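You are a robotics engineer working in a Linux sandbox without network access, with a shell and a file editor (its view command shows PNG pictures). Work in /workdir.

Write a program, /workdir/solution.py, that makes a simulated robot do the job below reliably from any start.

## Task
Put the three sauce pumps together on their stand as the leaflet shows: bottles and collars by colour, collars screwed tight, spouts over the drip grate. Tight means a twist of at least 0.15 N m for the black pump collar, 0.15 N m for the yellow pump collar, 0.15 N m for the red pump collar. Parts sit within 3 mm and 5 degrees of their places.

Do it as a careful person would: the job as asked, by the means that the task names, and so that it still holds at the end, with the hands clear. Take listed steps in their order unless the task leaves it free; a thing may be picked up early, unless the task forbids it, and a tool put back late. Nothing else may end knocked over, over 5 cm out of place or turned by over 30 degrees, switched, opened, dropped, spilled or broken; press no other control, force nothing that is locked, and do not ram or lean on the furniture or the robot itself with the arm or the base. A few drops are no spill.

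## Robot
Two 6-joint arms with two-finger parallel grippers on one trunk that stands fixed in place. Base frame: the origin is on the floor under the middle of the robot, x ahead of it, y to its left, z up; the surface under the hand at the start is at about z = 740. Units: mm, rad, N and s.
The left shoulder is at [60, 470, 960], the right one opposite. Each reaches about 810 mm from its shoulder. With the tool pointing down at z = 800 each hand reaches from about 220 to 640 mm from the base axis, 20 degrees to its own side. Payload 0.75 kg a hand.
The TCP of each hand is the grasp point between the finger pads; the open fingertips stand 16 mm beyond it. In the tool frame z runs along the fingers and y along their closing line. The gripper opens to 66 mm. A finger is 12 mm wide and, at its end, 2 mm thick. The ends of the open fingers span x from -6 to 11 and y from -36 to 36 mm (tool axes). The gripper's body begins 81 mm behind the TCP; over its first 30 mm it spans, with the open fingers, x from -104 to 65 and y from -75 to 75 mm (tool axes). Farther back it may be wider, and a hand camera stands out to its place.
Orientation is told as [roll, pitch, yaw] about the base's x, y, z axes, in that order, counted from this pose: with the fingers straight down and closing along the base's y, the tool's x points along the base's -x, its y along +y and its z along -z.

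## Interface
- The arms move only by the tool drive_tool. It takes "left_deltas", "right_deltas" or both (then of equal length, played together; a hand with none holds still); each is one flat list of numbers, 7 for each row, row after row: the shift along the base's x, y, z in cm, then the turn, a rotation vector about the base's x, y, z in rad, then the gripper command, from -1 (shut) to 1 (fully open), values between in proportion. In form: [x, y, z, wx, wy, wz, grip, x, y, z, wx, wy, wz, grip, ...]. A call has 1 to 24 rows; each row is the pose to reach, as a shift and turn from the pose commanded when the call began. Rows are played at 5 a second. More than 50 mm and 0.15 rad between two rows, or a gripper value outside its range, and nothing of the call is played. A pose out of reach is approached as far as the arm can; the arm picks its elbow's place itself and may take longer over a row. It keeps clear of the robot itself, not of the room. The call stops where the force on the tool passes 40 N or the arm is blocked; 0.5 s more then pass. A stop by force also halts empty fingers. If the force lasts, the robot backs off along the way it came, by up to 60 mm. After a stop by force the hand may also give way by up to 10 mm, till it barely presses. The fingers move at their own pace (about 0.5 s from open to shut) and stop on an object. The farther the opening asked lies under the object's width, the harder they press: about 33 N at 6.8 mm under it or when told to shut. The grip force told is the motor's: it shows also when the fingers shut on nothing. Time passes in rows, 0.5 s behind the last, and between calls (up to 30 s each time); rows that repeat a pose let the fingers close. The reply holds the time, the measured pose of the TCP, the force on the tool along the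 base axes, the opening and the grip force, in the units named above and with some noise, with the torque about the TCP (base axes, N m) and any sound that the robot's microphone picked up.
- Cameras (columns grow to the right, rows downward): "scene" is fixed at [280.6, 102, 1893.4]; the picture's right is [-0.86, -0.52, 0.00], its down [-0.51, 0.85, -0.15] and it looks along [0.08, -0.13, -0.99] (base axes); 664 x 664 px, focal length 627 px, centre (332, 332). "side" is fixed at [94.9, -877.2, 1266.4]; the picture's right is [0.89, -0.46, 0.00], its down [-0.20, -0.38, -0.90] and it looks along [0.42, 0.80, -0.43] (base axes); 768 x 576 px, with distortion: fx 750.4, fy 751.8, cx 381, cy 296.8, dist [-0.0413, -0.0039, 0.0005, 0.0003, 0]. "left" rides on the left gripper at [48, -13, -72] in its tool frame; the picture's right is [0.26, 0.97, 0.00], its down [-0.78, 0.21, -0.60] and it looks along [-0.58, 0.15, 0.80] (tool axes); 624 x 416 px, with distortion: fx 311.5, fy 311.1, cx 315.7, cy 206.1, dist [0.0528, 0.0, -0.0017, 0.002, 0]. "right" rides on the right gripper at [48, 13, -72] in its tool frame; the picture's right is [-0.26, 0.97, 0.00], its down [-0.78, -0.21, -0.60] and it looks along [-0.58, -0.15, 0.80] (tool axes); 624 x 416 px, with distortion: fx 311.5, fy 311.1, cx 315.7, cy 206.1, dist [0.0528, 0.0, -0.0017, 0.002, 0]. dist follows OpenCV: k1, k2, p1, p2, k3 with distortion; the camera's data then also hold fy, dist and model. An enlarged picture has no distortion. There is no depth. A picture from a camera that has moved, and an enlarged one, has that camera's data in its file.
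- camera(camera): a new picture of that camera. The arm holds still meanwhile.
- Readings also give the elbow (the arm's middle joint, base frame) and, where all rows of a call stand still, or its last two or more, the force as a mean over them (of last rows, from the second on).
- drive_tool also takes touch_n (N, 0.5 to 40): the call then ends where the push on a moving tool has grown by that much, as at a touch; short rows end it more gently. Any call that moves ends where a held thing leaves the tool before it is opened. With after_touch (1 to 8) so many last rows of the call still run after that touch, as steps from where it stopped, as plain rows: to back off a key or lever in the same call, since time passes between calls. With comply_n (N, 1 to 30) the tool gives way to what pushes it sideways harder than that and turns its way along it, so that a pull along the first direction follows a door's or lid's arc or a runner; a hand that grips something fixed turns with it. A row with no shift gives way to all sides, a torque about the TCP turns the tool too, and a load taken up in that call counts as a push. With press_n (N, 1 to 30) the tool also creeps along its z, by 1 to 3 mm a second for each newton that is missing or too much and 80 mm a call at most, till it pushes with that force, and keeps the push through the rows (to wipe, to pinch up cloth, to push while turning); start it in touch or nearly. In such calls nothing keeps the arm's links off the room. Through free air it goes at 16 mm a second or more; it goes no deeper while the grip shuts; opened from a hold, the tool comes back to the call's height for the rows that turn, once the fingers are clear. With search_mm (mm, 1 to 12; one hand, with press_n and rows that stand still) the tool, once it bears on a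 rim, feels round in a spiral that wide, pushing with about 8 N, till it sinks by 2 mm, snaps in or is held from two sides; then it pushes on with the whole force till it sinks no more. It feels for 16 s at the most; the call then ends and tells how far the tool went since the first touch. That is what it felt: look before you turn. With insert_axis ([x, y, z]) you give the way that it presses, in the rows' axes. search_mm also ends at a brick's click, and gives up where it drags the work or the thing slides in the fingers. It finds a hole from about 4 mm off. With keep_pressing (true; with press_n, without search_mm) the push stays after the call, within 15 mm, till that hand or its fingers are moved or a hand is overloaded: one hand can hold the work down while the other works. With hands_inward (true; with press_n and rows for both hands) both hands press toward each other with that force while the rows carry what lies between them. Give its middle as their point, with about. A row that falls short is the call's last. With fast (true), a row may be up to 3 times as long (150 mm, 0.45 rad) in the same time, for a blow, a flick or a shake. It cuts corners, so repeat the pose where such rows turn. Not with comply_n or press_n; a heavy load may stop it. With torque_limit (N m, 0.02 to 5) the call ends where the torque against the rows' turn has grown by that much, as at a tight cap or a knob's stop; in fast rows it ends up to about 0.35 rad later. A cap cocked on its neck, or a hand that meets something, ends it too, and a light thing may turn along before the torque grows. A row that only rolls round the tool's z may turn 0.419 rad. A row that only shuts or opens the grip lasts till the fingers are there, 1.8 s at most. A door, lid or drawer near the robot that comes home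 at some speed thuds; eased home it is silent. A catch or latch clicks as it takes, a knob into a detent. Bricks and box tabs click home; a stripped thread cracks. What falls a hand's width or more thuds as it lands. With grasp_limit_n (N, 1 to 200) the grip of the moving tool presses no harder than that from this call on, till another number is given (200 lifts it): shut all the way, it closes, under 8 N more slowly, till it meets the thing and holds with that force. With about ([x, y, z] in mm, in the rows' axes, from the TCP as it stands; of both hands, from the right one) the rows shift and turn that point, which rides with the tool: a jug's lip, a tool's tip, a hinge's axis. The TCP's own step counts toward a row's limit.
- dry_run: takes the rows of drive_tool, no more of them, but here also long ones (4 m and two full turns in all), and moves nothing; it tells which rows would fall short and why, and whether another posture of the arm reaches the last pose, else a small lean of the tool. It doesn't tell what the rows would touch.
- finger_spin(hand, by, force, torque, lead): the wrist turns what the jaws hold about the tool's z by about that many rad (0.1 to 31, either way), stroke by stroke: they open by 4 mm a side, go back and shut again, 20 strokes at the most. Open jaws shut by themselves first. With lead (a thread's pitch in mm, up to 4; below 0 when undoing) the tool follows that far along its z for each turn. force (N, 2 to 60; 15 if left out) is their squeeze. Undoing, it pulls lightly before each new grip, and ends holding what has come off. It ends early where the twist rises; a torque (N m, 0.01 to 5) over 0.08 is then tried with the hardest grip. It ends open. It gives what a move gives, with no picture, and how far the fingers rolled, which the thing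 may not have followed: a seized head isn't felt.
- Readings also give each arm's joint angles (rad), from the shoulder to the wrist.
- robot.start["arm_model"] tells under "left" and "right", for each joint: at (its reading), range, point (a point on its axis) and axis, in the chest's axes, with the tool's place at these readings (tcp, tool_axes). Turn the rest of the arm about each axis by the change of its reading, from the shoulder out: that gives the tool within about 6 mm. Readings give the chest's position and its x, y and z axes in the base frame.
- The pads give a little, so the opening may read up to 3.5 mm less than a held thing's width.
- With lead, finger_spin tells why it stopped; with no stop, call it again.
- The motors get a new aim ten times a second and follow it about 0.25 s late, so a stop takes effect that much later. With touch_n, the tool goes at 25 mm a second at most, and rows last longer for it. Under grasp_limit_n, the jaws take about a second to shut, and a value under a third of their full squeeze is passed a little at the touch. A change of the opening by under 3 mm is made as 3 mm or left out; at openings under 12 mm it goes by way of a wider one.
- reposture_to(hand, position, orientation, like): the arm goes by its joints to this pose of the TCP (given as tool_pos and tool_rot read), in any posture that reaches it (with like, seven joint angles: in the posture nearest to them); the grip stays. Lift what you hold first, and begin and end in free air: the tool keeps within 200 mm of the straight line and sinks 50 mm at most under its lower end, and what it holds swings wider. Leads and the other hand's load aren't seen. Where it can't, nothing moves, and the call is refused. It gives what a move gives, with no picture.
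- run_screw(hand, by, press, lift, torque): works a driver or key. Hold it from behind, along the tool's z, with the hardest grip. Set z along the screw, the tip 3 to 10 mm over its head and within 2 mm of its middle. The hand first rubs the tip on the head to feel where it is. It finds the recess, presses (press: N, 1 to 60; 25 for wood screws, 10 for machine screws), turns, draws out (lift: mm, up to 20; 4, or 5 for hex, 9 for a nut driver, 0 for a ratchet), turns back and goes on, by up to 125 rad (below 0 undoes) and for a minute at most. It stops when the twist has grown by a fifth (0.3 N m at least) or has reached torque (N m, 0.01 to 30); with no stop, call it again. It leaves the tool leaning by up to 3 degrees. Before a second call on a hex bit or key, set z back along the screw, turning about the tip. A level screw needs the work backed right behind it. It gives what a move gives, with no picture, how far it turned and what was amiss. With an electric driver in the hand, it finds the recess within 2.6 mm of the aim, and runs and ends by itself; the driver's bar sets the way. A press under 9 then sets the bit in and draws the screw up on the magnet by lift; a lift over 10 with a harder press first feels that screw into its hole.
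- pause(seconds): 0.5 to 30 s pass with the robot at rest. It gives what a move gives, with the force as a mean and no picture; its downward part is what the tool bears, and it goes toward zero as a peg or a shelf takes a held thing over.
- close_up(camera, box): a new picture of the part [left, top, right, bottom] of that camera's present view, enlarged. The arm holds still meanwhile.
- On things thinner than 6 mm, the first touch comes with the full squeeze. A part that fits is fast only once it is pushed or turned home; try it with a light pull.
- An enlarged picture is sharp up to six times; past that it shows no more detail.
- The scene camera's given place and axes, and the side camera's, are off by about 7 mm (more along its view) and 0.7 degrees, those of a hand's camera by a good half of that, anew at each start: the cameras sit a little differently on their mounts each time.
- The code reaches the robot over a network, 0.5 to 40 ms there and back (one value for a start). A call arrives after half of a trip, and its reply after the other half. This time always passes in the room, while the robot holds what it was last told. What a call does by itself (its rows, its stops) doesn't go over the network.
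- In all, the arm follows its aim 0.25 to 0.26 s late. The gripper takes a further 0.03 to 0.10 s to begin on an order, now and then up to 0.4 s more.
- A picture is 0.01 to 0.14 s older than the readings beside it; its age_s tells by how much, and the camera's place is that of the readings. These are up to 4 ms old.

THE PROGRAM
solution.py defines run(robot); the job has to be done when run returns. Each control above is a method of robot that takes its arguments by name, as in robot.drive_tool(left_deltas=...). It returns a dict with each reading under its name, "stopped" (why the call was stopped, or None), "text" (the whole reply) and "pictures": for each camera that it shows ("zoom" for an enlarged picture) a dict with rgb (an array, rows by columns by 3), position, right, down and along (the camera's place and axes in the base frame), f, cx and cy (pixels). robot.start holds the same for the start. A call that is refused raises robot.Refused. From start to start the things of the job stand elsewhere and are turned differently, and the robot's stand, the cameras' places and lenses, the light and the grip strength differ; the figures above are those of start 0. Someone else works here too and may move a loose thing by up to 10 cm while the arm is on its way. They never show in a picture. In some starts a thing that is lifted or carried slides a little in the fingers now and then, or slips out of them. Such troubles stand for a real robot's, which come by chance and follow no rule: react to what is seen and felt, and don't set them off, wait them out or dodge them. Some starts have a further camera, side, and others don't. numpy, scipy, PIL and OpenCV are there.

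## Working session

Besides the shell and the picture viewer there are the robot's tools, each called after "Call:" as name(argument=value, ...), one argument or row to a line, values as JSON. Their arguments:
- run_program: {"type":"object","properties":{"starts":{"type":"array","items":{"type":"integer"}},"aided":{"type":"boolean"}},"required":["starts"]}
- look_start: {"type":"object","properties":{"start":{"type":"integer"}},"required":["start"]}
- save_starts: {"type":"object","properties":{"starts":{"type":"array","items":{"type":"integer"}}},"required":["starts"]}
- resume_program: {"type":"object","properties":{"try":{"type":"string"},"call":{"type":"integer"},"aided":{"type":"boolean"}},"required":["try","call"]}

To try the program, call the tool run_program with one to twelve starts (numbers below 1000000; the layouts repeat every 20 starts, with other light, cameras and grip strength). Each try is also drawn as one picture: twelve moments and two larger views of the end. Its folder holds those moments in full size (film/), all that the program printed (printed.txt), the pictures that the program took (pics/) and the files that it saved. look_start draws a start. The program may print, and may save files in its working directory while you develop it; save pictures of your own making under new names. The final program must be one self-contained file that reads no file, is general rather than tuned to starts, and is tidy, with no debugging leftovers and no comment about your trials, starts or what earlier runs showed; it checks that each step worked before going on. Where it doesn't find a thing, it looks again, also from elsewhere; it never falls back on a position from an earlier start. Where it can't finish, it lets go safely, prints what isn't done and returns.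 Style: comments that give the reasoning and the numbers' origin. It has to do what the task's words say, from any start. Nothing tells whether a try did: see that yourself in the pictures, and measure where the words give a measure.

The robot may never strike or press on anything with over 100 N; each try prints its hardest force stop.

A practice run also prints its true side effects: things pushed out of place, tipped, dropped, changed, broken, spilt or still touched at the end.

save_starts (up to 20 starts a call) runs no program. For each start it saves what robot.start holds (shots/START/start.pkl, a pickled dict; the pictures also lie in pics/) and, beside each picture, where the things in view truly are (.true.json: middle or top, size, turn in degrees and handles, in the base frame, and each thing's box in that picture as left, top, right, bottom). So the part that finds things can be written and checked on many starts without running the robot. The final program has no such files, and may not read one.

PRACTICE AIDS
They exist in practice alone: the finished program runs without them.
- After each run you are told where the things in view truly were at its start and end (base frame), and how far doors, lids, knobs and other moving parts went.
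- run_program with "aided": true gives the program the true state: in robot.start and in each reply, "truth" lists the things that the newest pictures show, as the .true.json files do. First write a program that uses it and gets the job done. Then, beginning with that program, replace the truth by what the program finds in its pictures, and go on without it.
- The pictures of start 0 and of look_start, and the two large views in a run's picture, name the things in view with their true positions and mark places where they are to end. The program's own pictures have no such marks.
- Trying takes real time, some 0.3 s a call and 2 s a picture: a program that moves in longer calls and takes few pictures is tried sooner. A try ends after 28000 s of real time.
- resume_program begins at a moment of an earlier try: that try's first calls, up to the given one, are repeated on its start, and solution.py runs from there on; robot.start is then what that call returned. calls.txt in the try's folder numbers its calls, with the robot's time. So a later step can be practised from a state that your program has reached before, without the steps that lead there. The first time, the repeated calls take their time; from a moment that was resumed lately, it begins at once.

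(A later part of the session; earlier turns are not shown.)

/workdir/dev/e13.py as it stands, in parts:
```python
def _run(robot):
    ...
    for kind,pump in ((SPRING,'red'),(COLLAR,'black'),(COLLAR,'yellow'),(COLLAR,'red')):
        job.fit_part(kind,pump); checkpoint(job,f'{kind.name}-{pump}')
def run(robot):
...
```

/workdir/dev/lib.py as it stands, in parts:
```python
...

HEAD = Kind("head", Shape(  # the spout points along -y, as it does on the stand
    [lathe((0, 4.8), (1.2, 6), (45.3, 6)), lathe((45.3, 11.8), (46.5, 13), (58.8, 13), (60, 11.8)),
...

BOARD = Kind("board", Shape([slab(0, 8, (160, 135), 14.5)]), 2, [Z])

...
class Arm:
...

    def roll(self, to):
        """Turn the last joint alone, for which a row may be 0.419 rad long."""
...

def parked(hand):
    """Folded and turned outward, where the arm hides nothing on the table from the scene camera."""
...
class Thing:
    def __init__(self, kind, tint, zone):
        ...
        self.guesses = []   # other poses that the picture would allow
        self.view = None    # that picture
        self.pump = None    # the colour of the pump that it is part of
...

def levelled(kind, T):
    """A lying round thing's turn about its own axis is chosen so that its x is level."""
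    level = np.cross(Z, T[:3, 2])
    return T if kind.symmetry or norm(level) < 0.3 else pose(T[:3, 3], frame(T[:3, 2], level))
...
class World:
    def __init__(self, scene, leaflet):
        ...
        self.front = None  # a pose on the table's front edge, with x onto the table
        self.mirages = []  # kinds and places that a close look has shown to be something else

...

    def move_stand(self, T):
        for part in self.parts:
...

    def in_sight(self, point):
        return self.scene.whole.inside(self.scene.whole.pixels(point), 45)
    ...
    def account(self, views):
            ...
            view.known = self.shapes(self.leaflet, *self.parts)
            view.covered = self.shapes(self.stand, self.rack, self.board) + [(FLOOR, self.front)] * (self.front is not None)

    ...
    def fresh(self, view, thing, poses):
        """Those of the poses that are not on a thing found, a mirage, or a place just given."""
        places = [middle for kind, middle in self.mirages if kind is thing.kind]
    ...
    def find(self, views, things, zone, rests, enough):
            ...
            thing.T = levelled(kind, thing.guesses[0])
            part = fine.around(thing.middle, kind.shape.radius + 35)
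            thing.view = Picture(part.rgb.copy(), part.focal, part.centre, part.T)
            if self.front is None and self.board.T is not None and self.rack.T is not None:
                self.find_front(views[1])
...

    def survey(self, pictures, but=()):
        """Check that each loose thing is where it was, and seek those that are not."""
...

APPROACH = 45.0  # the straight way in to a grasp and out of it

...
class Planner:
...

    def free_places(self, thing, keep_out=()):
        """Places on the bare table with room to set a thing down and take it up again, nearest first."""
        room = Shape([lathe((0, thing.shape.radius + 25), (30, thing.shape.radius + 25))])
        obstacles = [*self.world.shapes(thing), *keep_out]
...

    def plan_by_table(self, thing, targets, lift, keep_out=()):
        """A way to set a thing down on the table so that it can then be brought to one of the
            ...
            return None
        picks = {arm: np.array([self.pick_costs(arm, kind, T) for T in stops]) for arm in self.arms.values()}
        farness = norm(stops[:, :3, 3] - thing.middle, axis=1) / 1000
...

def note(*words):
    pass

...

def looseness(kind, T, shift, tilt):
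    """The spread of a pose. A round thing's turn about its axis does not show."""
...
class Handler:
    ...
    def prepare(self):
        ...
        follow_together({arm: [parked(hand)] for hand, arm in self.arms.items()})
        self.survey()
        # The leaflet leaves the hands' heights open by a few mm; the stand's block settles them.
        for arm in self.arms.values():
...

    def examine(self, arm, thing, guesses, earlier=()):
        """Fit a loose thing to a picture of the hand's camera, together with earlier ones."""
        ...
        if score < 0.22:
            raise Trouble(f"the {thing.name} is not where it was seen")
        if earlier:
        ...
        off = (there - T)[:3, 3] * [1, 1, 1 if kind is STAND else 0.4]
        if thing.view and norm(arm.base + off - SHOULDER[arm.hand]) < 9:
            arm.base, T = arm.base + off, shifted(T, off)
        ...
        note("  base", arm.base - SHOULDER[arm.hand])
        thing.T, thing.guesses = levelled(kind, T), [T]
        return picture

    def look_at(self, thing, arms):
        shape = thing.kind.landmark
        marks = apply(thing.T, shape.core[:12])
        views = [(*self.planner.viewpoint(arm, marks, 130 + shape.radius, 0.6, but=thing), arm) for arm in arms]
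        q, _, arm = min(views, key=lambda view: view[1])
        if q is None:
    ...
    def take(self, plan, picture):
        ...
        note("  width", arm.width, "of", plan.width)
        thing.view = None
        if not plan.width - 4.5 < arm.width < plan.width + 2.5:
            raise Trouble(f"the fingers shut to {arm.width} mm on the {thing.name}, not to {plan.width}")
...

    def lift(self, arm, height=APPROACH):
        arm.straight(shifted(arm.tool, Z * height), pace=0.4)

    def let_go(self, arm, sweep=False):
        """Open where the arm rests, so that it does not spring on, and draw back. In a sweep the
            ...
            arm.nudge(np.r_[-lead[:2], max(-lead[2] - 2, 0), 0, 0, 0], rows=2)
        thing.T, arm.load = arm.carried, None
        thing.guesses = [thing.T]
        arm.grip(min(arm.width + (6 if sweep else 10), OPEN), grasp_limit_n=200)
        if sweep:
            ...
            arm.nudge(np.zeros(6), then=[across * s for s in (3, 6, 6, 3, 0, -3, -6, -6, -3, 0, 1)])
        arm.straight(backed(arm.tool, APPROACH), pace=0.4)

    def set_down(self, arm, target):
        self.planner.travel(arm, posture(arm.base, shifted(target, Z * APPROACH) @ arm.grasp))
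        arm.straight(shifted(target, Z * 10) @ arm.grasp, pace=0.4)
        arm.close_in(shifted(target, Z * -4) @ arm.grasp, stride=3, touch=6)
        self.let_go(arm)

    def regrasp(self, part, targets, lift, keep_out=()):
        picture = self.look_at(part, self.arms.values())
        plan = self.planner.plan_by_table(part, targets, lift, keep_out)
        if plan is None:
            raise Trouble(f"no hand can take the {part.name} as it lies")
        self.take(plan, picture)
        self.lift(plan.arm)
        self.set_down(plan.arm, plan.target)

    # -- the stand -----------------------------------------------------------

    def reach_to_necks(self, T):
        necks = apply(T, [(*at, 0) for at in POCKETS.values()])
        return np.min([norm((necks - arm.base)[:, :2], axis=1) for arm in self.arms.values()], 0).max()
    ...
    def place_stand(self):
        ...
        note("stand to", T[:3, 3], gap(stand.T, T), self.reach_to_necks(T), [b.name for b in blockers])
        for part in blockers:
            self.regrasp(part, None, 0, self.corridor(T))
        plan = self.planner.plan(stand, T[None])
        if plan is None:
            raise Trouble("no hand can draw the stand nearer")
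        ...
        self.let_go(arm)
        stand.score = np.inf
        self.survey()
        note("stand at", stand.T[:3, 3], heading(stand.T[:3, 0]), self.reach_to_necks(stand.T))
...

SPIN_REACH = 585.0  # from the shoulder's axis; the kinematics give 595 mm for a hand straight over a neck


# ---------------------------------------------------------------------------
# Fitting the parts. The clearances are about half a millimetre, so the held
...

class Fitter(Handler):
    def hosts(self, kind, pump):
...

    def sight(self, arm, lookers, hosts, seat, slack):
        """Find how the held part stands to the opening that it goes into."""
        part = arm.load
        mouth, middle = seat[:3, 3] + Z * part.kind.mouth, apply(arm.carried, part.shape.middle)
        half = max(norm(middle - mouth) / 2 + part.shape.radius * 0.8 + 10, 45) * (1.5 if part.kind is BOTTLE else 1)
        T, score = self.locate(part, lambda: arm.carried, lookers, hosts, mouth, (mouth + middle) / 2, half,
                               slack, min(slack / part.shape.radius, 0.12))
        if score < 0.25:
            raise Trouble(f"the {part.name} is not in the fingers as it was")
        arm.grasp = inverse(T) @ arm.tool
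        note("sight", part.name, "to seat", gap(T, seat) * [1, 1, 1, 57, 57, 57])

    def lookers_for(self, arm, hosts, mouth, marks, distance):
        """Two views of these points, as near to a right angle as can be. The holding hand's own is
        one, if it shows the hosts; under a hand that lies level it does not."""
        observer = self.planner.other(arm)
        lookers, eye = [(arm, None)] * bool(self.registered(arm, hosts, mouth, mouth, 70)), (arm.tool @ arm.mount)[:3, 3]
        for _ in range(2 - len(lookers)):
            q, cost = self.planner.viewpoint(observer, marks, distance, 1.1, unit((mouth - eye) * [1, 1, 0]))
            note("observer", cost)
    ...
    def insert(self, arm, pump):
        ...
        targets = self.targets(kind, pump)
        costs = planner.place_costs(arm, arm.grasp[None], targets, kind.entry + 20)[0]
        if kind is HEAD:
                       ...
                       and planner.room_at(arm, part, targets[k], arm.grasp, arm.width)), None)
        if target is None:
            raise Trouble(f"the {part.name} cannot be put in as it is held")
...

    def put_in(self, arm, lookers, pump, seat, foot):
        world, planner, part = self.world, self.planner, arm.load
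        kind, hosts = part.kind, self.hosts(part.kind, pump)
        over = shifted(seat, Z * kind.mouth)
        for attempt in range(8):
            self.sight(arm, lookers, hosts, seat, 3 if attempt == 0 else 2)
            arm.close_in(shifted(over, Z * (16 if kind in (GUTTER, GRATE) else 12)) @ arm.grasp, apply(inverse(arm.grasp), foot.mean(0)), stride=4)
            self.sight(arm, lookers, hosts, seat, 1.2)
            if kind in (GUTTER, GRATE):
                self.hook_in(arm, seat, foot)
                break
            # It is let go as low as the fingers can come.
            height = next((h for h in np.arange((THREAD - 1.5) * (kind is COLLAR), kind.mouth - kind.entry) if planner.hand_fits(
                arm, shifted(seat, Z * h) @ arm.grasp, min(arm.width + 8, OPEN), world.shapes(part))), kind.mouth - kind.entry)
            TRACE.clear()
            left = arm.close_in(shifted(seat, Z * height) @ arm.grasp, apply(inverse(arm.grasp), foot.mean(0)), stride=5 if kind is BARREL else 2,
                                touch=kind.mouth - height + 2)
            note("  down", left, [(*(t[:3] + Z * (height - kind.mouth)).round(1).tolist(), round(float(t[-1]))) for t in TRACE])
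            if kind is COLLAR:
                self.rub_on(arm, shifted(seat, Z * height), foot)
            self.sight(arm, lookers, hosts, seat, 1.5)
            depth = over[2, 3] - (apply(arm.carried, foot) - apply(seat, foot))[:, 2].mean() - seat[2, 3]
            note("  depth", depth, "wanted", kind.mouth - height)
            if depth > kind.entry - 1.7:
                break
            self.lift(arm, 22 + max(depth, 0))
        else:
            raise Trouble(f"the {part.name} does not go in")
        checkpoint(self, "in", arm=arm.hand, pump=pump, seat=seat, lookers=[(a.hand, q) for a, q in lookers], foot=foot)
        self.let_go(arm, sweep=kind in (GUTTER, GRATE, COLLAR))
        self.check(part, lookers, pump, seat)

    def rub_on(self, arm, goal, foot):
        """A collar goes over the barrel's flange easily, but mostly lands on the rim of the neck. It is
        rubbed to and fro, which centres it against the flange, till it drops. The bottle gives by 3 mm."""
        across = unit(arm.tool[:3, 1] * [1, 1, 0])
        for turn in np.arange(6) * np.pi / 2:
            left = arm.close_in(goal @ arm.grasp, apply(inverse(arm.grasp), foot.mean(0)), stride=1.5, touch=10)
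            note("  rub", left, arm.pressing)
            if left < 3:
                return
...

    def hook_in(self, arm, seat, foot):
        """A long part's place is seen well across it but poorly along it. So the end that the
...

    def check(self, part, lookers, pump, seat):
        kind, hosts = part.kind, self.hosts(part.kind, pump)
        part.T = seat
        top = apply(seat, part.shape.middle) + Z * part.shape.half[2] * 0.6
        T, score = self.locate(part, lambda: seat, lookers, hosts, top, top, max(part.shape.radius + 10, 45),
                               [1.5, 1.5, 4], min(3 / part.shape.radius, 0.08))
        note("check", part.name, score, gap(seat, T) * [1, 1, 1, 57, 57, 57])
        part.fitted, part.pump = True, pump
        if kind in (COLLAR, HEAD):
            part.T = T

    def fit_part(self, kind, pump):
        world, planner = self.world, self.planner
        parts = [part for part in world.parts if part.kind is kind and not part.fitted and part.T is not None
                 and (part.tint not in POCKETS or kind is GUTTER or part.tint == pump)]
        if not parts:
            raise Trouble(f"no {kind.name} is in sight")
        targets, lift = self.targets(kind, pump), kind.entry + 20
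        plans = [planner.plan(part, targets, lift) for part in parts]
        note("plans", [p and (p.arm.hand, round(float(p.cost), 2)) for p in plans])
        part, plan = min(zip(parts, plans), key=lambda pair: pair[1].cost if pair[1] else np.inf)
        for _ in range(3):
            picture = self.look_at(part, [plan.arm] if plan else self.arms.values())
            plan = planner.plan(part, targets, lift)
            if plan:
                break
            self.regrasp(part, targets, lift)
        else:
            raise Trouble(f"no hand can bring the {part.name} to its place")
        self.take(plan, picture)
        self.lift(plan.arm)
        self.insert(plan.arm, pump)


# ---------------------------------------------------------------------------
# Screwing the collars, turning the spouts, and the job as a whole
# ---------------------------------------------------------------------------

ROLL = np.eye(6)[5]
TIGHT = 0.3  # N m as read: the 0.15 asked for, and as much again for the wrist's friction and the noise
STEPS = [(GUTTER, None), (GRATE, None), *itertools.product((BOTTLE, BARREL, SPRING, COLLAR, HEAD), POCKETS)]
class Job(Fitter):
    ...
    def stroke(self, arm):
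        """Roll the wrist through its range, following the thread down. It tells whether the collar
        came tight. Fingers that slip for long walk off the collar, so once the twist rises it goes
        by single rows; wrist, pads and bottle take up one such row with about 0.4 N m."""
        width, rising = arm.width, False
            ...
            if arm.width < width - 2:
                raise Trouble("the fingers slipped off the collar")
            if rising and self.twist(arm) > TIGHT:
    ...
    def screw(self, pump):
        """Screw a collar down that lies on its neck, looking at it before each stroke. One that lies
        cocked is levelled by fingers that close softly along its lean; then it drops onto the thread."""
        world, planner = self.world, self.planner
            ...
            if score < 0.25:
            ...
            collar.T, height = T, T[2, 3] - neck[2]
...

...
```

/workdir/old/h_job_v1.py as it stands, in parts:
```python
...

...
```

View /workdir/pics/a.png

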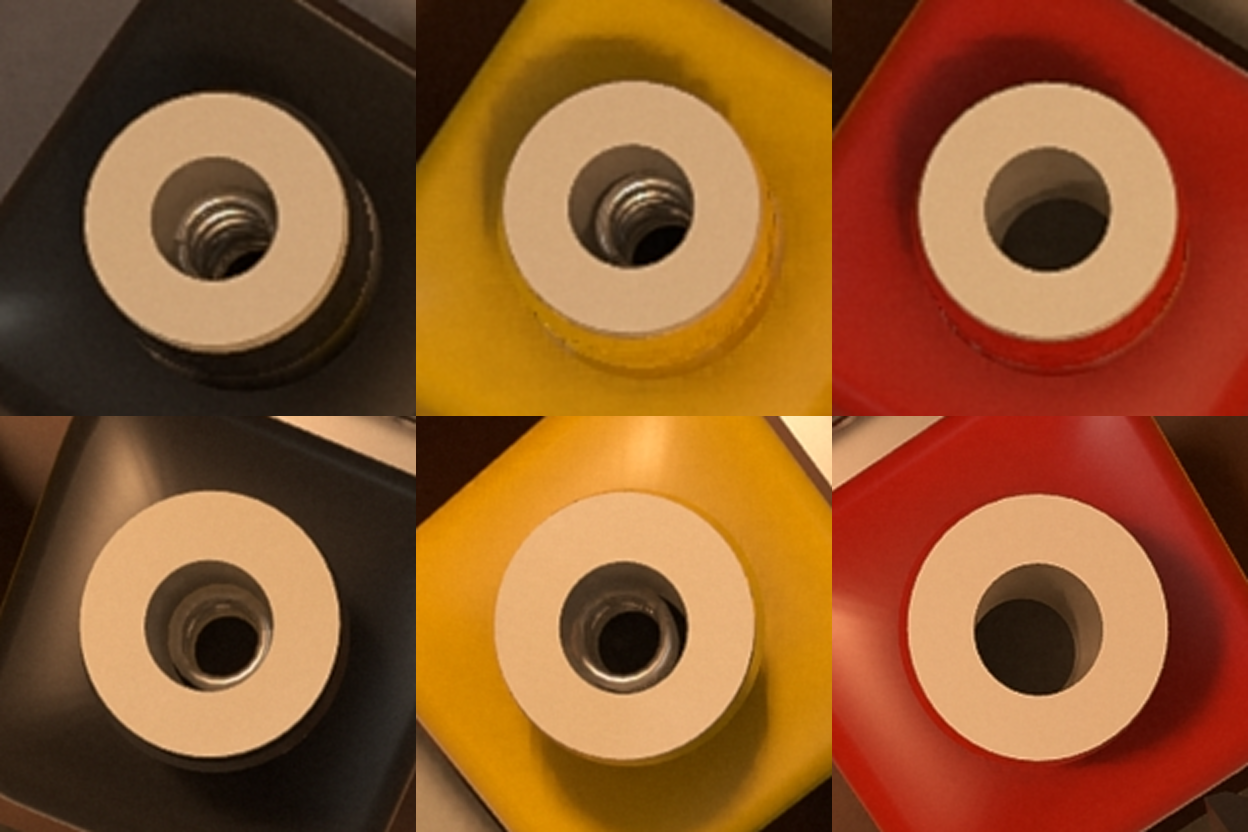

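```bash
cd /workdir && cp -r src /tmp/src_bak1 && python3 - <<'E'
def edit(p,*pairs):
    s=open(p).read()
    for a,b in pairs:
        if isinstance(a,tuple):
            i=s.index(a[0]); j=s.index(a[1],i) if a[1] else len(s); s=s[:i]+b+s[j:]
        else:
            assert s.count(a)==1,(p,a,s.count(a)); s=s.replace(a,b)
    open(p,'w').write(s)

edit('src/b_things.py',
 (('HEAD = Kind("head"','BOARD = Kind'),'''# The spout points along -y, as it does on the stand.
_stem, _cap = lathe((0, 4.8), (1.2, 6), (45.3, 6)), lathe((45.3, 11.8), (46.5, 13), (58.8, 13), (60, 11.8))
_spout = [rod((0, -10, 52.3), (0, -62, 52.3), 3.4), rod((0, -62, 52.3), (0, -69.4, 43.4), 3.4)]
CAP, SPOUT = Shape([_cap], blur=0.25), Shape(_spout, blur=0.25)
HEAD = Kind("head", Shape([_stem, _cap, *_spout], blur=0.25), 1, [(1, 0.15, 0.15), (-1, 0.15, 0.15), Z],
            [d for d in itertools.product((-1, 0, 1), repeat=3) if any(d)],
            [((0, 0, 53), [rz(rad(a)) @ x for a in (0, -15, 15, -30, 30) for x in (X, -X)], 26, 5, 0)]
            + [((0, 0, z), ROUND, 12, 3.5, 0.3 + (34 - z) / 30) for z in (22, 26, 30, 34)]
            + [((0, y, 52.3), [rx(np.pi / 2) @ line for line in ROUND], 6.8, 3, 0.9) for y in (-28, -42)],
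            flat=2, seat=SPRING.seat + 22, mouth=21, entry=6)

'''))

edit('src/d_arm.py',
 ('''    def roll(self, to):''','''    def rise(self, height):
        """Up by the shoulder alone, which the arm can do even at the end of its reach."""
        self.follow([self.q - np.eye(6)[1] * height / norm((self.tool[:3, 3] - self.base)[:2])], pace=0.4)

    def roll(self, to):'''))

edit('src/f_world.py',
 (('        self.view = None ','\n\ndef levelled'),'''        self.score = 0.0    # how well the scene camera's picture fits; 0 if the pose is not from there
        self.pump = None    # the colour of the pump that it is part of
        self.fitted = False
        self.done = False   # a fitted collar is yet to be screwed down, and a head to be turned
        self.turned = 0.0   # by how much it has been screwed

    @property
    def middle(self):
        return apply(self.T, self.shape.middle)

    def lose(self):
        """It is to be sought anew, first within the 10 cm or so that it may have been moved."""
        self.zone = np.clip(self.middle[:2] + [[-130], [130]], *EVERYWHERE)
        self.T, self.fitted, self.done = None, False, False

    def loose_at(self, T):
        self.T, self.guesses, self.score, self.fitted, self.done = T, [T], 0.0, False, False
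'''),
 ('self.mirages = []  # kinds and places that a close look has shown to be something else',
  'self.doubted = []  # kinds and places at which a close look has not found them'),
 (('    def move_stand','    def in_sight'),'''    def doubts(self, kind, point):
        return sum(each is kind and norm((place - point)[:2]) < 12 for each, place in self.doubted)

'''),
 (('        """Those of the poses that are not on a thing found','                beneath'),'''        """Those of the poses that are not on a thing found, a place doubted twice, or one just given."""
        places = []
        for T in poses:
            middle, core = apply(T, thing.shape.middle), apply(T, thing.shape.core)
            if self.doubts(thing.kind, middle) < 2 and all(norm((middle - place)[:2]) > 12 for place in places):
'''),
 ('''            part = fine.around(thing.middle, kind.shape.radius + 35)
            thing.view = Picture(part.rgb.copy(), part.focal, part.centre, part.T)
''',''),
 ('''+ [(FLOOR, self.front)] * (self.front is not None)''','''+ [(FLOOR, self.front)] * (self.front is not None) + view.blockers'''),
 (('    def survey(self',None),'''    def seek(self, views, things):
        for everywhere, odd, enough in ((False, False, 0.3), (False, True, 0.25), (True, False, 0.3), (True, True, 0.2)):
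            for _, group in itertools.groupby(things, lambda thing: (thing.kind, thing.tint)):
                lost = [thing for thing in group if thing.T is None]
                if lost:
                    zones, kind = np.vstack([thing.zone for thing in lost]), lost[0].kind
                    self.find(views, lost, EVERYWHERE if everywhere else np.array([zones.min(0), zones.max(0)]),
                              [*kind.rests, *kind.odd_rests * odd], enough if kind.odd_rests else 0.2)

    def survey(self, pictures, but=()):
        """Check that each thing is where it was, and seek those that are not."""
        views = [from_above(pictures, EVERYWHERE[0] - 30, EVERYWHERE[1] + 30, scale) for scale in (2.0, 1.0)]
        stand, loose = self.stand, [thing for thing in self.things[2:] if not thing.fitted and thing not in but]
        for thing in loose:
            if thing.T is not None and thing.score and self.judged(views[0], thing, thing.guesses[0]) < 0.7 * thing.score:
                thing.lose()
        if stand.T is None or self.judged(views[0], stand, self.refined(views[0], stand, stand.T)) < 0.25:
            self.seek_stand(views)
        self.seek(views, loose)

    def seek_stand(self, views):
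        """What is fitted goes along with it."""
        before, riders = self.stand.T, {part: part.T for part in self.parts if part.fitted}
        for thing in (self.stand, *riders):
            thing.T = None
        self.seek(views, [self.stand])
        found = self.stand.T is not None
        self.stand.T = self.stand.T if found else before
        for part, T in riders.items():
            part.T = self.stand.T @ inverse(before) @ T
        if not found:
            raise Trouble("the stand is not in sight")
'''))

edit('src/g_planning.py',
 (('    def plan_by_table','        picks = {arm'),'''    def stops(self, thing, rests, keep_out=()):
        """Poses in which a thing can be left on the table."""
        places = []
        for place in self.free_places(thing, keep_out):
            if all(norm(place - taken) > 100 for taken in places):
                places.append(place)
        if not places:
            raise Trouble(f"there is no room to set the {thing.name} down")
        return np.array([shifted(levelled(thing.kind, T), Z * 2) for place in places[:10] for up in rests
                         for T in resting(thing.kind, up, place, rad(30), True)])

    def best_target(self, arm, targets, lift, extra=0.0):
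        """Which of these poses the hand best brings its load to as it is held; None if it can to none."""
        costs = self.place_costs(arm, arm.grasp[None], targets, lift)[0] + extra
        return next((targets[k] for k in np.argsort(costs) if costs[k] < np.inf
                     and self.room_at(arm, arm.load, targets[k], arm.grasp, arm.width)), None)

    def plan_by_table(self, thing, targets, lift, keep_out=()):
        """A way to set a thing down on the table so that it can then be brought to one of the
        targets. Where there is none, or there are no targets, it is set down to be easy to take."""
        kind = thing.kind
        stops = self.stops(thing, kind.rests[:kind.flat], keep_out)
'''),
 ('''def parked''','''def parked''') if 0 else ('APPROACH = 45.0  # the straight way in to a grasp and out of it','APPROACH = 45.0  # the straight way in to a grasp and out of it'))

edit('src/h_handling.py',
 ('def looseness(','SPIN_REACH = 580.0  # from the shoulder\'s axis; the kinematics give 595 mm for a hand straight over a neck\n\n\ndef looseness('),
 (('\n\n\nSPIN_REACH = 585.0',None),'\n'),
 (('        self.survey()\n        # The leaflet','    def examine'),'''
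    def take_stock(self):
        """Find everything. The leaflet leaves the hands' heights open by a few mm; the stand's block settles them."""
        self.survey()
        for arm in self.arms.values():
            self.look_at(self.world.stand, [arm])
            arm.base_at_stand = arm.base

    def survey(self):
        self.planner.park(*self.arms.values())
        self.world.survey(self.scene.tiles(*EVERYWHERE), [arm.load for arm in self.arms.values()])
        note("survey", " ".join(f"{t.name}:{'-' if t.T is None else round(float(t.score), 2)}" for t in self.world.things[1:] if not t.fitted))

    def look_around(self, thing):
        """Seek a thing that the scene camera does not show with the hands' cameras, field by field."""
        world, kind = self.world, thing.kind
        fields = [np.array([x, y, TABLE]) for x in (320, 520, 720) for y in range(-500, 600, 200)]
        for field in sorted(fields, key=lambda field: norm(field[:2] - thing.zone.mean(0))):
            arm = self.arms["left" if field[1] > 0 else "right"]
            q, _ = self.planner.viewpoint(arm, field + block((-70, 70), (-70, 70), [10]), 280, 0.3)
            if q is not None:
                self.planner.travel(arm, q)
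                views = [from_above([picture], field[:2] - 230, field[:2] + 230, scale) for picture in [arm.picture(field, 140)] for scale in (2.0, 1.0)]
                world.find(views, [thing], field[:2] + [[-110], [110]], [*kind.rests, *kind.odd_rests], 0.33)
                note("look around", field, thing.T is not None and (thing.middle, thing.score))
                if thing.T is not None:
                    thing.score = 0.0
                    return
        world.doubted.clear()
        raise Trouble(f"no {thing.name} is in sight")

'''),
 ('''            raise Trouble(f"the {thing.name} is not where it was seen")''','''            world.doubted.append((kind, thing.middle))
            if kind is not STAND:
                thing.lose()
            raise Trouble(f"the {thing.name} is not where it was seen")'''),
 ('if thing.view and norm','if thing.score and norm'),
 ('''        thing.T, thing.guesses = levelled(kind, T), [T]
''','''        thing.T, thing.guesses = levelled(kind, T), [T]
'''),
 ('''130 + shape.radius, 0.6, but=thing)''','''130 + shape.radius, slant, but=thing)'''),
 ('''        marks = apply(thing.T, shape.core[:12])
''','''        marks = apply(thing.T, shape.core[:12])
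        slant = (0.6, 0.2, 0.9)[self.world.doubts(thing.kind, thing.middle) % 3]
'''),
 ('        thing.view = None\n','        thing.score = 0.0\n'),
 (('    def lift(self','    def let_go'),'''    def lift(self, arm):
        """Straight up, till what the hand holds is clear of what it lay in."""
        around = self.world.shapes(arm.load)
        height = next((h for h in APPROACH + 10 * np.arange(10)
                       if clearance([(arm.load.shape, shifted(arm.carried, Z * h))], around, 6) >= 6), APPROACH)
        if path := arm.line(shifted(arm.tool, Z * height)):
            arm.follow(path, pace=0.4)
        else:
            arm.rise(height)

'''),
 ('''        thing.T, arm.load = arm.carried, None
        thing.guesses = [thing.T]
''','''        thing.loose_at(arm.carried)
        arm.load = None
'''),
 ('''        arm.straight(backed(arm.tool, APPROACH), pace=0.4)

''','''        self.draw_back(arm)

    def draw_back(self, arm):
        if path := arm.line(backed(arm.tool, APPROACH)) or arm.line(backed(arm.tool, 20)):
            arm.follow(path, pace=0.4)

'''),
 ('''    def set_down(self, arm, target):
''','''    def set_down(self, arm, target):
        """It may roll or tip over once it is let go, so it is found anew."""
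        part = arm.load
'''),
 ('''touch=6)
        self.let_go(arm)
''','''touch=6)
        self.let_go(arm)
        part.lose()
        self.survey()

    def put_aside(self, arm):
        """Set the load down on the table: flat if the hand can, else as it is held."""
        part = arm.load
        part.T = arm.carried
        for rests in part.kind.rests[:part.kind.flat], [part.T[2, :3]]:
            stops = self.planner.stops(part, rests)
            target = self.planner.best_target(arm, stops, APPROACH, norm(stops[:, :3, 3] - part.middle, axis=1) / 1000)
            if target is not None:
                return self.set_down(arm, target)
        raise Trouble(f"the {part.name} cannot be set down as it is held")
'''),
 ('''        stand.score = np.inf
        self.survey()''','''        stand.lose()
        self.survey()'''),
 ('''        for part in blockers:
            self.regrasp(part, None, 0, self.corridor(T))
''','''        for part in blockers:
            if part.T is not None:
                self.regrasp(part, None, 0, self.corridor(T))
'''))

edit('src/i_fitting.py',
 ('class Fitter(Handler):','''def seated(kind, T, seat):
    """Whether a pose is the seat, as far as pictures tell. Whatever rests on a rim instead stands
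    4 mm higher or more. A collar need only lie on its neck, to be screwed down."""
    foot = kind.shape.corners[kind.shape.corners[:, 2] < 3]
    rise = (apply(T, foot) - apply(seat, foot))[:, 2].max()
    aside = norm((apply(T, Z * kind.mouth) - apply(seat, Z * kind.mouth))[:2])
    note("  seated", round(rise, 1), round(aside, 1))
    return aside < 4.5 and -5 < rise < (THREAD + 11 if kind is COLLAR else 3 if kind in (GUTTER, GRATE) else 4)


class Fitter(Handler):'''),
 (('        costs = planner.place_costs(arm, arm.grasp[None]','        if target is None'),'''        turns = np.array([angle(T[:3, 0], world.stand.T[:3, 0]) for T in targets])
        target = planner.best_target(arm, targets, kind.entry + 20, 0.2 * turns * (kind is HEAD))
'''),
 (('    def sight(self','    def lookers_for'),'''    def sight(self, arm, lookers, hosts, seat, slack):
        """Find how the held part stands to the opening that it goes into. If it is not where
        it should be, it may have slid in the fingers, and is sought farther."""
        part = arm.load
        mouth, middle = seat[:3, 3] + Z * part.kind.mouth, apply(arm.carried, part.shape.middle)
        half = max(norm(middle - mouth) / 2 + part.shape.radius * 0.8 + 10, 45) * (1.5 if part.kind is BOTTLE else 1)
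        fits = []
        for shift, tilt in (slack, 0.12), (4, 0.15), (7, 0.3):
            fits.append(self.locate(part, lambda: arm.carried, lookers, hosts, mouth, (mouth + middle) / 2, half,
                                    shift, min(shift / part.shape.radius, tilt)))
            T, score = max(fits, key=lambda f: f[1])
            if score > 0.38:
                break
        if score < 0.25:
            raise Trouble(f"the {part.name} is not in the fingers as it was")
        arm.grasp = inverse(T) @ arm.tool
        note("sight", part.name, "to seat", gap(T, seat) * [1, 1, 1, 57, 57, 57])

'''),
 (('    def put_in(self','    def hook_in'),'''    def put_in(self, arm, lookers, pump, seat, foot):
        """Look, close in and go down; a part that lands on the rim is lifted, and it starts over."""
        world, planner, part = self.world, self.planner, arm.load
        kind, hosts = part.kind, self.hosts(part.kind, pump)
        over = shifted(seat, Z * kind.mouth)

        def lower(goal, **options):
            return arm.close_in(goal @ arm.grasp, apply(inverse(arm.grasp), foot.mean(0)), **options)

        for attempt in range(8):
            self.sight(arm, lookers, hosts, seat, 3 if attempt == 0 else 2)
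            miss = gap(arm.carried, shifted(over, Z * 21))
            if norm(miss[:3]) > 5 or norm(miss[3:]) > 0.08:
                arm.straight(shifted(over, Z * 21) @ arm.grasp, pace=0.4)
            lower(shifted(over, Z * (16 if kind in (GUTTER, GRATE) else 12)), stride=4)
            self.sight(arm, lookers, hosts, seat, 1.2)
            if kind in (GUTTER, GRATE):
                self.hook_in(arm, seat, foot)
                break
            # It is let go as low as the fingers can come.
            height = next((h for h in np.arange((THREAD - 1.5) * (kind is COLLAR), kind.mouth - kind.entry) if planner.hand_fits(
                arm, shifted(seat, Z * h) @ arm.grasp, min(arm.width + 8, OPEN), world.shapes(part))), kind.mouth - kind.entry)
            TRACE.clear()
            left = lower(shifted(seat, Z * height), stride=5 if kind is BARREL else 2, touch=kind.mouth - height + 2)
            note("  down", round(left, 1), [(*(t[:3] + Z * (height - kind.mouth)).round(1).tolist(), round(float(t[-1]))) for t in TRACE])
            # A collar goes over the barrel's flange easily, but mostly lands on the rim of the neck.
            # It is rubbed to and fro till it drops; the bottle's top gives by 3 mm of that.
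            for turn in np.arange(6 * (kind is COLLAR)) * np.pi / 2:
                if left > 3:
                    across = rz(turn) @ unit(arm.tool[:3, 1] * [1, 1, 0])
                    arm.nudge(np.zeros(6), then=[across * s for s in (2, 4, 6, 6, 4, 2, 0, -2, -4, -6, -6, -4, -2, 0, 2, 4, 2, 0)])
                    left = lower(shifted(seat, Z * height), stride=1.5, touch=10)
                    note("  rub", round(left, 1), arm.pressing)
            if kind is COLLAR and left <= 3:
                break
            self.sight(arm, lookers, hosts, seat, 1.5)
            depth = kind.mouth - (apply(arm.carried, foot) - apply(seat, foot))[:, 2].mean()
            note("  depth", round(depth, 1), "wanted", kind.mouth - height)
            if depth > kind.entry - 1.7:
                break
            arm.straight(shifted(arm.tool, Z * (22 + max(depth, 0))), pace=0.4)
        else:
            raise Trouble(f"the {part.name} does not go in")
        checkpoint(self, "in", arm=arm.hand, pump=pump, seat=seat, lookers=[(a.hand, q) for a, q in lookers], foot=foot)
        self.let_go(arm, sweep=kind in (GUTTER, GRATE, COLLAR))
        self.check(part, lookers, pump, seat)

'''),
 (('    def check(self',None),'''    def check(self, part, lookers, pump, seat):
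        """Look whether a part that has been let go is in its seat, or still up where it was."""
        kind, hosts, released = part.kind, self.hosts(part.kind, pump), part.T
        top = apply(seat, part.shape.middle) + Z * part.shape.half[2] * 0.6
        fits = []
        for guess in [shifted(seat, Z * THREAD * (kind is COLLAR))] * (kind is not SPRING) + [released]:
            fits.append(self.locate(part, lambda: guess, lookers, hosts, top, top, max(part.shape.radius + 10, 45),
                                    [1.5, 1.5, 4], 0.15 if kind is COLLAR else min(3 / part.shape.radius, 0.08)))
            T, score = max(fits, key=lambda f: f[1])
            if score > 0.38:
                break
        note("check", part.name, round(score, 2), gap(seat, T) * [1, 1, 1, 57, 57, 57])
        if kind is SPRING and (score < 0.35 or T[2, 3] < seat[2, 3] + 15):  # it has sunk out of these cameras' sight
            T, score = seat, float(self.spring_shows(pump))
        if score < 0.25:
            part.lose()
            raise Trouble(f"the {part.name} has not stayed where it was put")
        part.loose_at(T)
        if not self.accept(part, pump, seat):
            raise Trouble(f"the {part.name} is not down in its place")

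    def accept(self, part, pump, seat):
        """Book a part as fitted, if it is in its seat."""
        if seated(part.kind, part.T, seat):
            part.fitted, part.pump, part.done = True, pump, part.kind not in (COLLAR, HEAD)
            if part.done:
                part.T = min(seat @ part.kind.turns(), key=lambda T: norm(gap(T, part.T)[3:]))
        return part.fitted

    def spring_shows(self, pump):
        """Whether the scene camera sees coils in a barrel's bore, which is otherwise smooth."""
        self.planner.park(*self.arms.values())
        barrel = self.world.fitted(BARREL, pump)
        picture = self.scene.picture(apply(barrel.T, Z * 93), 30)
        flange = Shape([lathe((92.5, 13.5), (93, 13.5))], [ring(93, 6.65)])
        T = fit(flange, barrel.T, [picture], freedom([3, 3, 0.1], 0.001))
        u, v = np.int_(picture.pixels(apply(T, lathe(*[(93, r) for r in np.arange(1, 5.3, 0.4)]))) + 0.5).T
        level = np.log(picture.rgb.mean(2) + 25)
        ridges = cv2.morphologyEx(cv2.GaussianBlur(level, (0, 0), 0.7), cv2.MORPH_TOPHAT, np.ones((7, 7)))[v, u]
        note("  coils", pump, np.percentile(ridges, [50, 75, 90]), (picture.edges[0][v, u] > 3).mean())
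        show("coils", [picture], [(flange, T)]) if 0 else None
        return True

    def fetch(self, kind, pump):
        """Take the handiest part for this place. It tells the arm, or None if the part is in its place already."""
        world, planner = self.world, self.planner
        parts = [part for part in world.parts if part.kind is kind and not part.fitted
                 and (kind not in (BOTTLE, COLLAR) or part.tint == pump)]
        if all(part.T is None for part in parts):
            self.look_around(parts[0])
        parts, seat = [part for part in parts if part.T is not None], world.seat(kind, pump)
        # One that has stuck on its way in is in the way of any other.
        parts = [part for part in parts if norm((part.T - seat)[:2, 3]) < 20] or parts
        targets, lift = self.targets(kind, pump), kind.entry + 20
        plans = [planner.plan(part, targets, lift) for part in parts]
        note("plans", [p and (p.arm.hand, round(float(p.cost), 2)) for p in plans])
        part, plan = min(zip(parts, plans), key=lambda pair: pair[1].cost if pair[1] else np.inf)
        picture = self.look_at(part, [plan.arm] if plan else self.arms.values())
        if norm((part.T - seat)[:2, 3]) < 20 and self.accept(part, pump, seat):
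            return
        if plan := planner.plan(part, targets, lift):
            self.take(plan, picture)
            self.lift(plan.arm)
        else:
            self.regrasp(part, targets, lift, picture=picture)
'''))
edit('src/i_fitting.py',('''        show("coils", [picture], [(flange, T)]) if 0 else None\n''',''),
 ('''Take the handiest part for this place. It tells the arm, or None if the part is in its place already.''','''Take the handiest part for this place; one that no hand can bring there as it lies is laid down otherwise.'''))
edit('src/h_handling.py',('''keep_out=()):
        picture = self.look_at(part, self.arms.values())
''','''keep_out=(), picture=None):
        picture = picture or self.look_at(part, self.arms.values())
'''))
E
cat > src/j_job.py <<'E'


# ---------------------------------------------------------------------------
# Screwing the collars, turning the spouts, and the job as a whole
# ---------------------------------------------------------------------------

ROLL = np.eye(6)[5]
TIGHT = 0.3  # N m as read: the 0.15 asked for, and as much again for the wrist's friction and the noise
STEPS = [(GUTTER, None), (GRATE, None), *itertools.product((BOTTLE, BARREL, SPRING, COLLAR, HEAD), POCKETS)]


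def plumb(arm, point, roll, lean=0.0):
    """The posture that has the fingertips about a point, from straight above or pointed outward by so much."""
    R = rotation(np.cross(unit((point - arm.base) * [1, 1, 0]), Z) * lean) @ DOWN
    return np.r_[posture(arm.base, pose(point - R[:, 2] * TIP[2], R))[:5], roll]


class Job(Fitter):
    def nearer_arm(self, point, opening):
        """The arm to turn something there; the other one makes room."""
        arm = min(self.arms.values(), key=lambda arm: norm((point - arm.base_at_stand)[:2]))
        arm.base, arm.opening = arm.base_at_stand, opening
        self.planner.park(self.planner.other(arm))
        return arm

    # -- the collars ---------------------------------------------------------

    def stroke(self, arm):
        """Roll the wrist through its range, following the thread down. It tells whether the collar
        came tight. Fingers that slip for long walk off the collar, so once the twist rises it goes
        by single rows; wrist, pads and bottle take up one such row with about 0.4 N m."""
        width, rising = arm.width, False
        while arm.q[5] < 2.3:
            step = 0.13 * (ROLL + np.linalg.solve(jacobian(arm.q), np.r_[Z * -PITCH / (2 * np.pi), 0, 0, 0]))
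            if rising:
                arm.drive([arm.motors + arm.lag + 0.1 * ROLL] * 3)
            else:
                with contextlib.suppress(Trouble):
                    arm.drive(list(arm.motors + arm.lag + np.arange(1, 11)[:, None] * step), torque_limit=0.15)
            twist = arm.reply[arm.hand + "_torque"][2]
            note("   turn", rising, round(arm.q[5], 2), twist, arm.lag[5:], arm.width, bool(arm.reply["stopped"]))
            if arm.width < width - 2:
                raise Trouble("the fingers slipped off the collar")
            if rising and twist > TIGHT:
                return True
            rising = bool(arm.reply["stopped"]) or twist > 0.16
        return False

    def screw(self, collar):
        """Screw a collar down that lies on its neck, looking at it before each stroke. One that lies
        cocked is levelled by fingers that close softly along its lean; then it drops onto the thread."""
        seat, hosts = self.world.seat(COLLAR, collar.pump), self.hosts(COLLAR, collar.pump)
        neck, tight, levellings = seat[:3, 3], False, 0
        arm = self.nearer_arm(neck, 54)
        self.planner.travel(arm, plumb(arm, neck + Z * (THREAD + 27), -2.6))
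        for _ in range(10):
            fits = []
            for guess in collar.T, shifted(seat, Z * THREAD):
                fits.append(self.locate(collar, lambda: guess, [(arm, None)], hosts, neck, neck, 55, [1.2, 1.2, 3], 0.15))
                T, score = max(fits, key=lambda f: f[1])
                if score > 0.38:
                    break
            note("check", "collar", round(score, 2), gap(seat, T) * [1, 1, 1, 57, 57, 57])
            if score < 0.25:
                if not collar.turned:
                    collar.lose()
                raise Trouble(f"the {collar.name} is not on its neck")
            collar.T, height, cocked = T, T[2, 3] - neck[2], angle(T[:3, 2], Z) > 0.13
            # A look from above tells the height to a few mm only; the turns that it took count too.
            if tight and height < (5.5 if collar.turned > 9 else 2.5):
                collar.T, collar.done = seat, True
                return
            levellings += cocked
            if levellings > 2 and not collar.turned:
                collar.loose_at(T)
                raise Trouble(f"the {collar.name} lies cocked on its neck")
            roll = -2.6 + cocked * ((heading(arm.tool[:3, 1]) - heading(T[:3, 2]) + arm.q[5] + 2.6) % np.pi)
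            arm.roll(roll)
            arm.close_in(forward(arm.base, plumb(arm, neck + Z * (np.clip(height, 0, THREAD + 3) + 7), roll)), stride=3)
            arm.grip(0, grasp_limit_n=3 if cocked else 17)
            tight = not cocked and 34 < arm.width < 38.2 and self.stroke(arm)
            collar.turned += (arm.q[5] - roll) * (arm.q[5] > roll + 0.1)
            arm.grip(54, grasp_limit_n=200)
            arm.rise(20)
            arm.make_sure()
        raise Trouble(f"the {collar.name} does not screw down")

    # -- the heads -----------------------------------------------------------

    def spout_turn(self, head):
        """The turn that brings a spout over the grate: the short way, unless another head is in that.
        The scene camera finds the cap first, and then the spout on its round about it."""
        seat = self.world.seat(HEAD, head.pump)
        self.planner.park(*self.arms.values())
        picture = self.scene.picture(apply(seat, Z * 53), 85)
        T = fit(CAP, seat, [picture], freedom([3, 3, 0.1], 0.001))
        T = max((T @ pose(R=rz(a)) for a in np.arange(0, 2 * np.pi, 0.01)), key=lambda each: picture.agreement(SPOUT, each, [(CAP, T)]))
        T = polish(HEAD.shape, T, [picture], freedom([1, 1, 0.1], [0.03, 0.03, 0.02]))
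        score, short = picture.agreement(SPOUT, T, [(CAP, T)]), wrap(heading(seat[:3, 0]) - heading(T[:3, 0]))
        note("check", "head", "spout", round(score, 2), round(np.degrees(short), 1))
        show("spout", [picture], [(HEAD.shape, T)])
        if score < 0.25:
            head.lose()
            raise Trouble(f"there is no head on the {head.pump} pump")
        head.T = seat @ pose(R=rz(-short))
        heads = [(part.shape, part.T) for part in self.world.parts if part.fitted and part.kind is HEAD and part is not head]
        free = all(clearance([(head.shape, seat @ pose(R=rz(-a)))], heads, 3) >= 3 for a in np.linspace(0, short, 25)[:-2])
        return short if free or abs(short) < 0.5 else short - np.sign(short) * 2 * np.pi

    def aim_spout(self, head):
        """The head turns freely, so a light grip on its cap does, and the hand may lean a little where
        the arm would else be stretched."""
        seat, hosts = self.world.seat(HEAD, head.pump), self.hosts(HEAD, head.pump)
        cap = apply(seat, Z * 48)
        for _ in range(6):
            by = np.clip(self.spout_turn(head), -2.5, 2.5)
            if abs(by) < rad(1.8):
                head.done = True
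                return
            arm = self.nearer_arm(cap, 50)
            lean = np.clip((norm((cap - arm.base)[:2]) - 550) / 200, 0, 0.13)
            roll = by / 2 + wrap(heading(forward(0, plumb(arm, cap, 0, lean))[:3, 1]) - heading(head.T[:3, 0]) - by / 2, np.pi)
            self.planner.travel(arm, plumb(arm, cap + Z * 22, roll, lean))
            T, score = self.locate(head, lambda: head.T, [(arm, None)], hosts, seat[:3, 3], cap, 70, [1.2, 1.2, 3], 0.03)
            high = (T - seat)[2, 3] * (score > 0.25)
            arm.close_in(forward(arm.base, plumb(arm, cap + Z * high, roll, lean)), stride=3)
            arm.grip(0, grasp_limit_n=6)
            note("  cap", round(score, 2), round(high, 1), arm.width, round(lean, 2))
            if 23 < arm.width < 28:
                arm.roll(arm.q[5] - by)
                head.T = turn_about(cap, rz(by)) @ head.T
            arm.grip(50, grasp_limit_n=200)
            arm.rise(25)
        raise Trouble(f"the spout of the {head.pump} pump does not stay over the grate")

    # -- the whole -----------------------------------------------------------

    def open_steps(self):
        parts = [(kind, pump, self.world and self.world.fitted(kind, pump)) for kind, pump in STEPS]
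        return [(kind, pump) for kind, pump, part in parts if not (part and part.done)]

    def advance(self, kind, pump):
        """Do what comes next for this place."""
        part, holder = self.world.fitted(kind, pump), next((arm for arm in self.arms.values() if arm.load), None)
        if holder and holder.load.kind is kind and not part:
            self.insert(holder, pump)
        elif holder:
            self.put_aside(holder)
        elif not part:
            self.fetch(kind, pump)
        elif kind is COLLAR:
            self.screw(part)
        else:
            self.aim_spout(part)

    def fit_part(self, kind, pump):
        for _ in range(8):
            if (kind, pump) not in self.open_steps():
                return
            self.advance(kind, pump)
        raise Trouble(f"the {kind.name} cannot be brought to its place")

    def free_hands(self, keep):
        """After a mishap: let go of what is fixed or gone, and set a part down unless it is to be kept."""
        for arm in self.arms.values():
            arm.read(self.robot.pause(seconds=0.5))
            if arm.load and arm.width < 2.5:
                arm.load.T = arm.carried
                arm.load.lose()
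                arm.load = None
            if arm.load and arm.load.kind is STAND:
                self.let_go(arm)
            elif arm.load:
                self.lift(arm)
                if not keep:
                    self.put_aside(arm)
            elif arm.opening < 5:
                arm.grip(min(arm.width + 14, OPEN), grasp_limit_n=200)
                self.draw_back(arm)

    def persist(self, action, *arguments):
        """Try an action up to eight times, taking stock after each mishap. Every second time, what
        is held is set down and taken anew."""
        for attempt in range(8):
            try:
                if attempt and self.world:
                    self.free_hands(keep=attempt % 2)
                    self.survey()
                return action(*arguments)
            except Exception as error:
                print(f"{action.__name__}: {error}")
                note("TROUBLE", action.__name__, error)
        raise Trouble("it went wrong eight times")

    def review(self):
        """A head may have been turned while its neighbour was fitted."""
        for pump in POCKETS:
            head = self.world.fitted(HEAD, pump)
            if head and abs(self.spout_turn(head)) > rad(2.5):
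                head.done = False

    def do(self):
        for action in self.prepare, self.take_stock, self.place_stand:
            self.persist(action)
            checkpoint(self, action.__name__)
        for _ in range(3):
            for kind, pump in self.open_steps():
                self.persist(self.fit_part, kind, pump)
                checkpoint(self, f"{kind.name}-{pump}")
            self.persist(self.review)
            if not self.open_steps():
                return

    def leave(self):
        for attempt in range(3):
            with contextlib.suppress(Exception):
                self.free_hands(keep=False)
                return self.planner.park(*self.arms.values())


def run(robot):
    job = Job(robot)
    try:
        job.do()
    except Trouble as trouble:
        print(f"Giving up: {trouble}.")
    job.leave()
    left = [kind.name + f" ({pump} pump)" * bool(pump) for kind, pump in job.open_steps()]
    print("Not done: " + ", ".join(left) if left else "The three pumps are together on their stand.")
E
cat > build.sh <<'E'
#!/bin/bash
# ./build.sh            -> final solution.py (dev lines stripped); ./build.sh exp.py -> dev solution with experiment
cd /workdir
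cat src/*.py dev/devtools.py > dev/lib.py
if [ -z "$1" ]; then python3 dev/strip.py > solution.py; else cat dev/lib.py "$@" > solution.py; fi
python3 -m py_compile solution.py && rm -rf __pycache__
E
cat > dev/strip.py <<'E'
import glob,re
s=''.join(open(f).read() for f in sorted(glob.glob('/workdir/src/*.py')))
s=re.sub(r'def (note|show|checkpoint)\(.*\):\n    pass\n\n\n','',s)
s=re.sub(r'(?m)^ *(note\(|show\(|checkpoint\(|TRACE).*\n','',s)
print(s,end='')
E
cat > dev/j1.py <<'E'
def run(robot):
    job,_=begin(robot)
    try: job.do()
    except Trouble as t: note('GIVEUP',t)
    job.leave(); note('END',[(k.name,p) for k,p in job.open_steps()]); verdict(job)
E
cat > dev/j2.py <<'E'
import glob
def run(robot):
    run_,call=open('/workdir/dev/resume.txt').read().split()[:2]
    f=sorted(glob.glob(f'/workdir/runs/{run_}/state/{int(call):04d}_*.pkl'))[0]
    job,e=begin(robot,f); A=job.arms; name=f.split('_')[-1][:-4]
    try:
        if name in('prepare',): job.persist(job.take_stock)
        if name in('prepare','stock'): job.persist(job.place_stand)
        for _ in range(2):
            for kind,pump in job.open_steps():
                job.persist(job.fit_part,kind,pump); checkpoint(job,f'{kind.name}-{pump}')
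            job.persist(job.review)
            if not job.open_steps(): break
    except Trouble as t: note('GIVEUP',t)
    job.leave(); note('END',[(k.name,p) for k,p in job.open_steps()]); verdict(job)
E
python3 - <<'E'
p='/workdir/dev/devtools.py'; s=open(p).read()
s=s.replace("""    for t,s in zip(w.things,d['things']): t.__dict__.update(s)
""","""    for t,s in zip(w.things,d['things']):
        t.__dict__.update(s)
        if 'turned' not in s:
            t.done=t.fitted and (t.kind is not HEAD or s.get('done',False))
            if not s.get('view'): t.score=0
""")
s=s.replace("""def note(*words):
    if words and words[0] in('sight','check')""","""def verdict(job):
    r=job.robot.camera(camera='scene')
    if r.get('truth'): pickle.dump(r['truth'],open('end.pkl','wb'))
def note(*words):
    if words and words[0]=='TROUBLE':
        import traceback
        if not isinstance(words[2],Trouble): words+=(traceback.format_exc(),)
        else: words+=([f.name for f in traceback.extract_tb(words[2].__traceback__)][1:],)
    if words and words[0] in('sight','check')""")
s=s.replace("[(ALLSHAPES.index(s),T) for s,T in shapes]","[(ALLSHAPES.index(s),T) for s,T in shapes if s in ALLSHAPES]")
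s=s.replace("    w=job.world; os.makedirs('state'","    w=job.world; os.makedirs('state'")
open(p,'w').write(s)
E
./build.sh && ./build.sh dev/j2.py && echo "043_start5 1015" > dev/resume.txt
```

```text
(no output)
```

Call:
resume_program(
  try="043_start5",
  call=1015,
  aided=true,
)

```text
start 5: the program ran to its end; ended at 1480 s after 100 calls; force stops 0; side effects: none; picture: runs/045_start5/film.png
truly, at the start (base frame, mm): sauce stand middle [497.0, -22.0, 757.0], turned -91.0 degrees; black sauce bottle middle [651.0, 333.0, 795.0], turned -136.0 degrees; pump barrel middle [605.0, -419.0, 758.0], turned 22.0 degrees; pump spring middle [336.0, -131.0, 751.0], turned 105.0 degrees; pump head middle [494.0, -397.0, 775.0], turned -168.0 degrees; yellow sauce bottle middle [609.0, 223.0, 799.0], turned 4.0 degrees; pump barrel middle [644.0, -335.0, 749.0], turned -2.0 degrees; pump spring middle [502.0, -185.0, 759.0], turned 91.0 degrees; pump head middle [397.0, -405.0, 757.0], turned -82.0 degrees; red sauce bottle middle [558.0, 398.0, 799.0], turned -89.0 degrees; pump barrel middle [641.0, -255.0, 753.0], turned 103.0 degrees; pump spring middle [444.0, -262.0, 759.0], turned -35.0 degrees; pump head middle [362.0, -183.0, 753.0], turned -116.0 degrees; drip gutter middle [404.0, 311.0, 756.0], turned -89.0 degrees; drip grate middle [337.0, 311.0, 758.0], turned -89.0 degrees; black pump collar middle [478.0, 248.0, 760.0], turned -176.0 degrees
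truly, at the end (base frame, mm): sauce stand middle [375.0, 20.0, 757.0], turned -94.0 degrees; black sauce bottle middle [409.0, 103.0, 797.0], turned -94.0 degrees; pump head middle [369.0, -63.0, 868.0], turned -95.0 degrees; yellow sauce bottle middle [405.0, 19.0, 797.0], turned -4.0 degrees; pump head middle [374.0, 20.0, 869.0], turned -93.0 degrees; red sauce bottle middle [399.0, -66.0, 797.0], turned 177.0 degrees; pump head middle [379.0, 105.0, 868.0], turned -94.0 degrees; drip gutter middle [333.0, 22.0, 754.0], turned -94.0 degrees; drip grate middle [333.0, 21.0, 767.0], turned -94.0 degrees; black pump collar middle [409.0, 103.0, 849.0], turned 155.0 degrees; yellow pump collar middle [405.0, 19.0, 849.0], turned -127.0 degrees; red pump collar middle [399.0, -66.0, 849.0], turned 165.0 degrees; green sauce lid middle [400.0, -805.0, 752.0], turned -90.0 degrees
```

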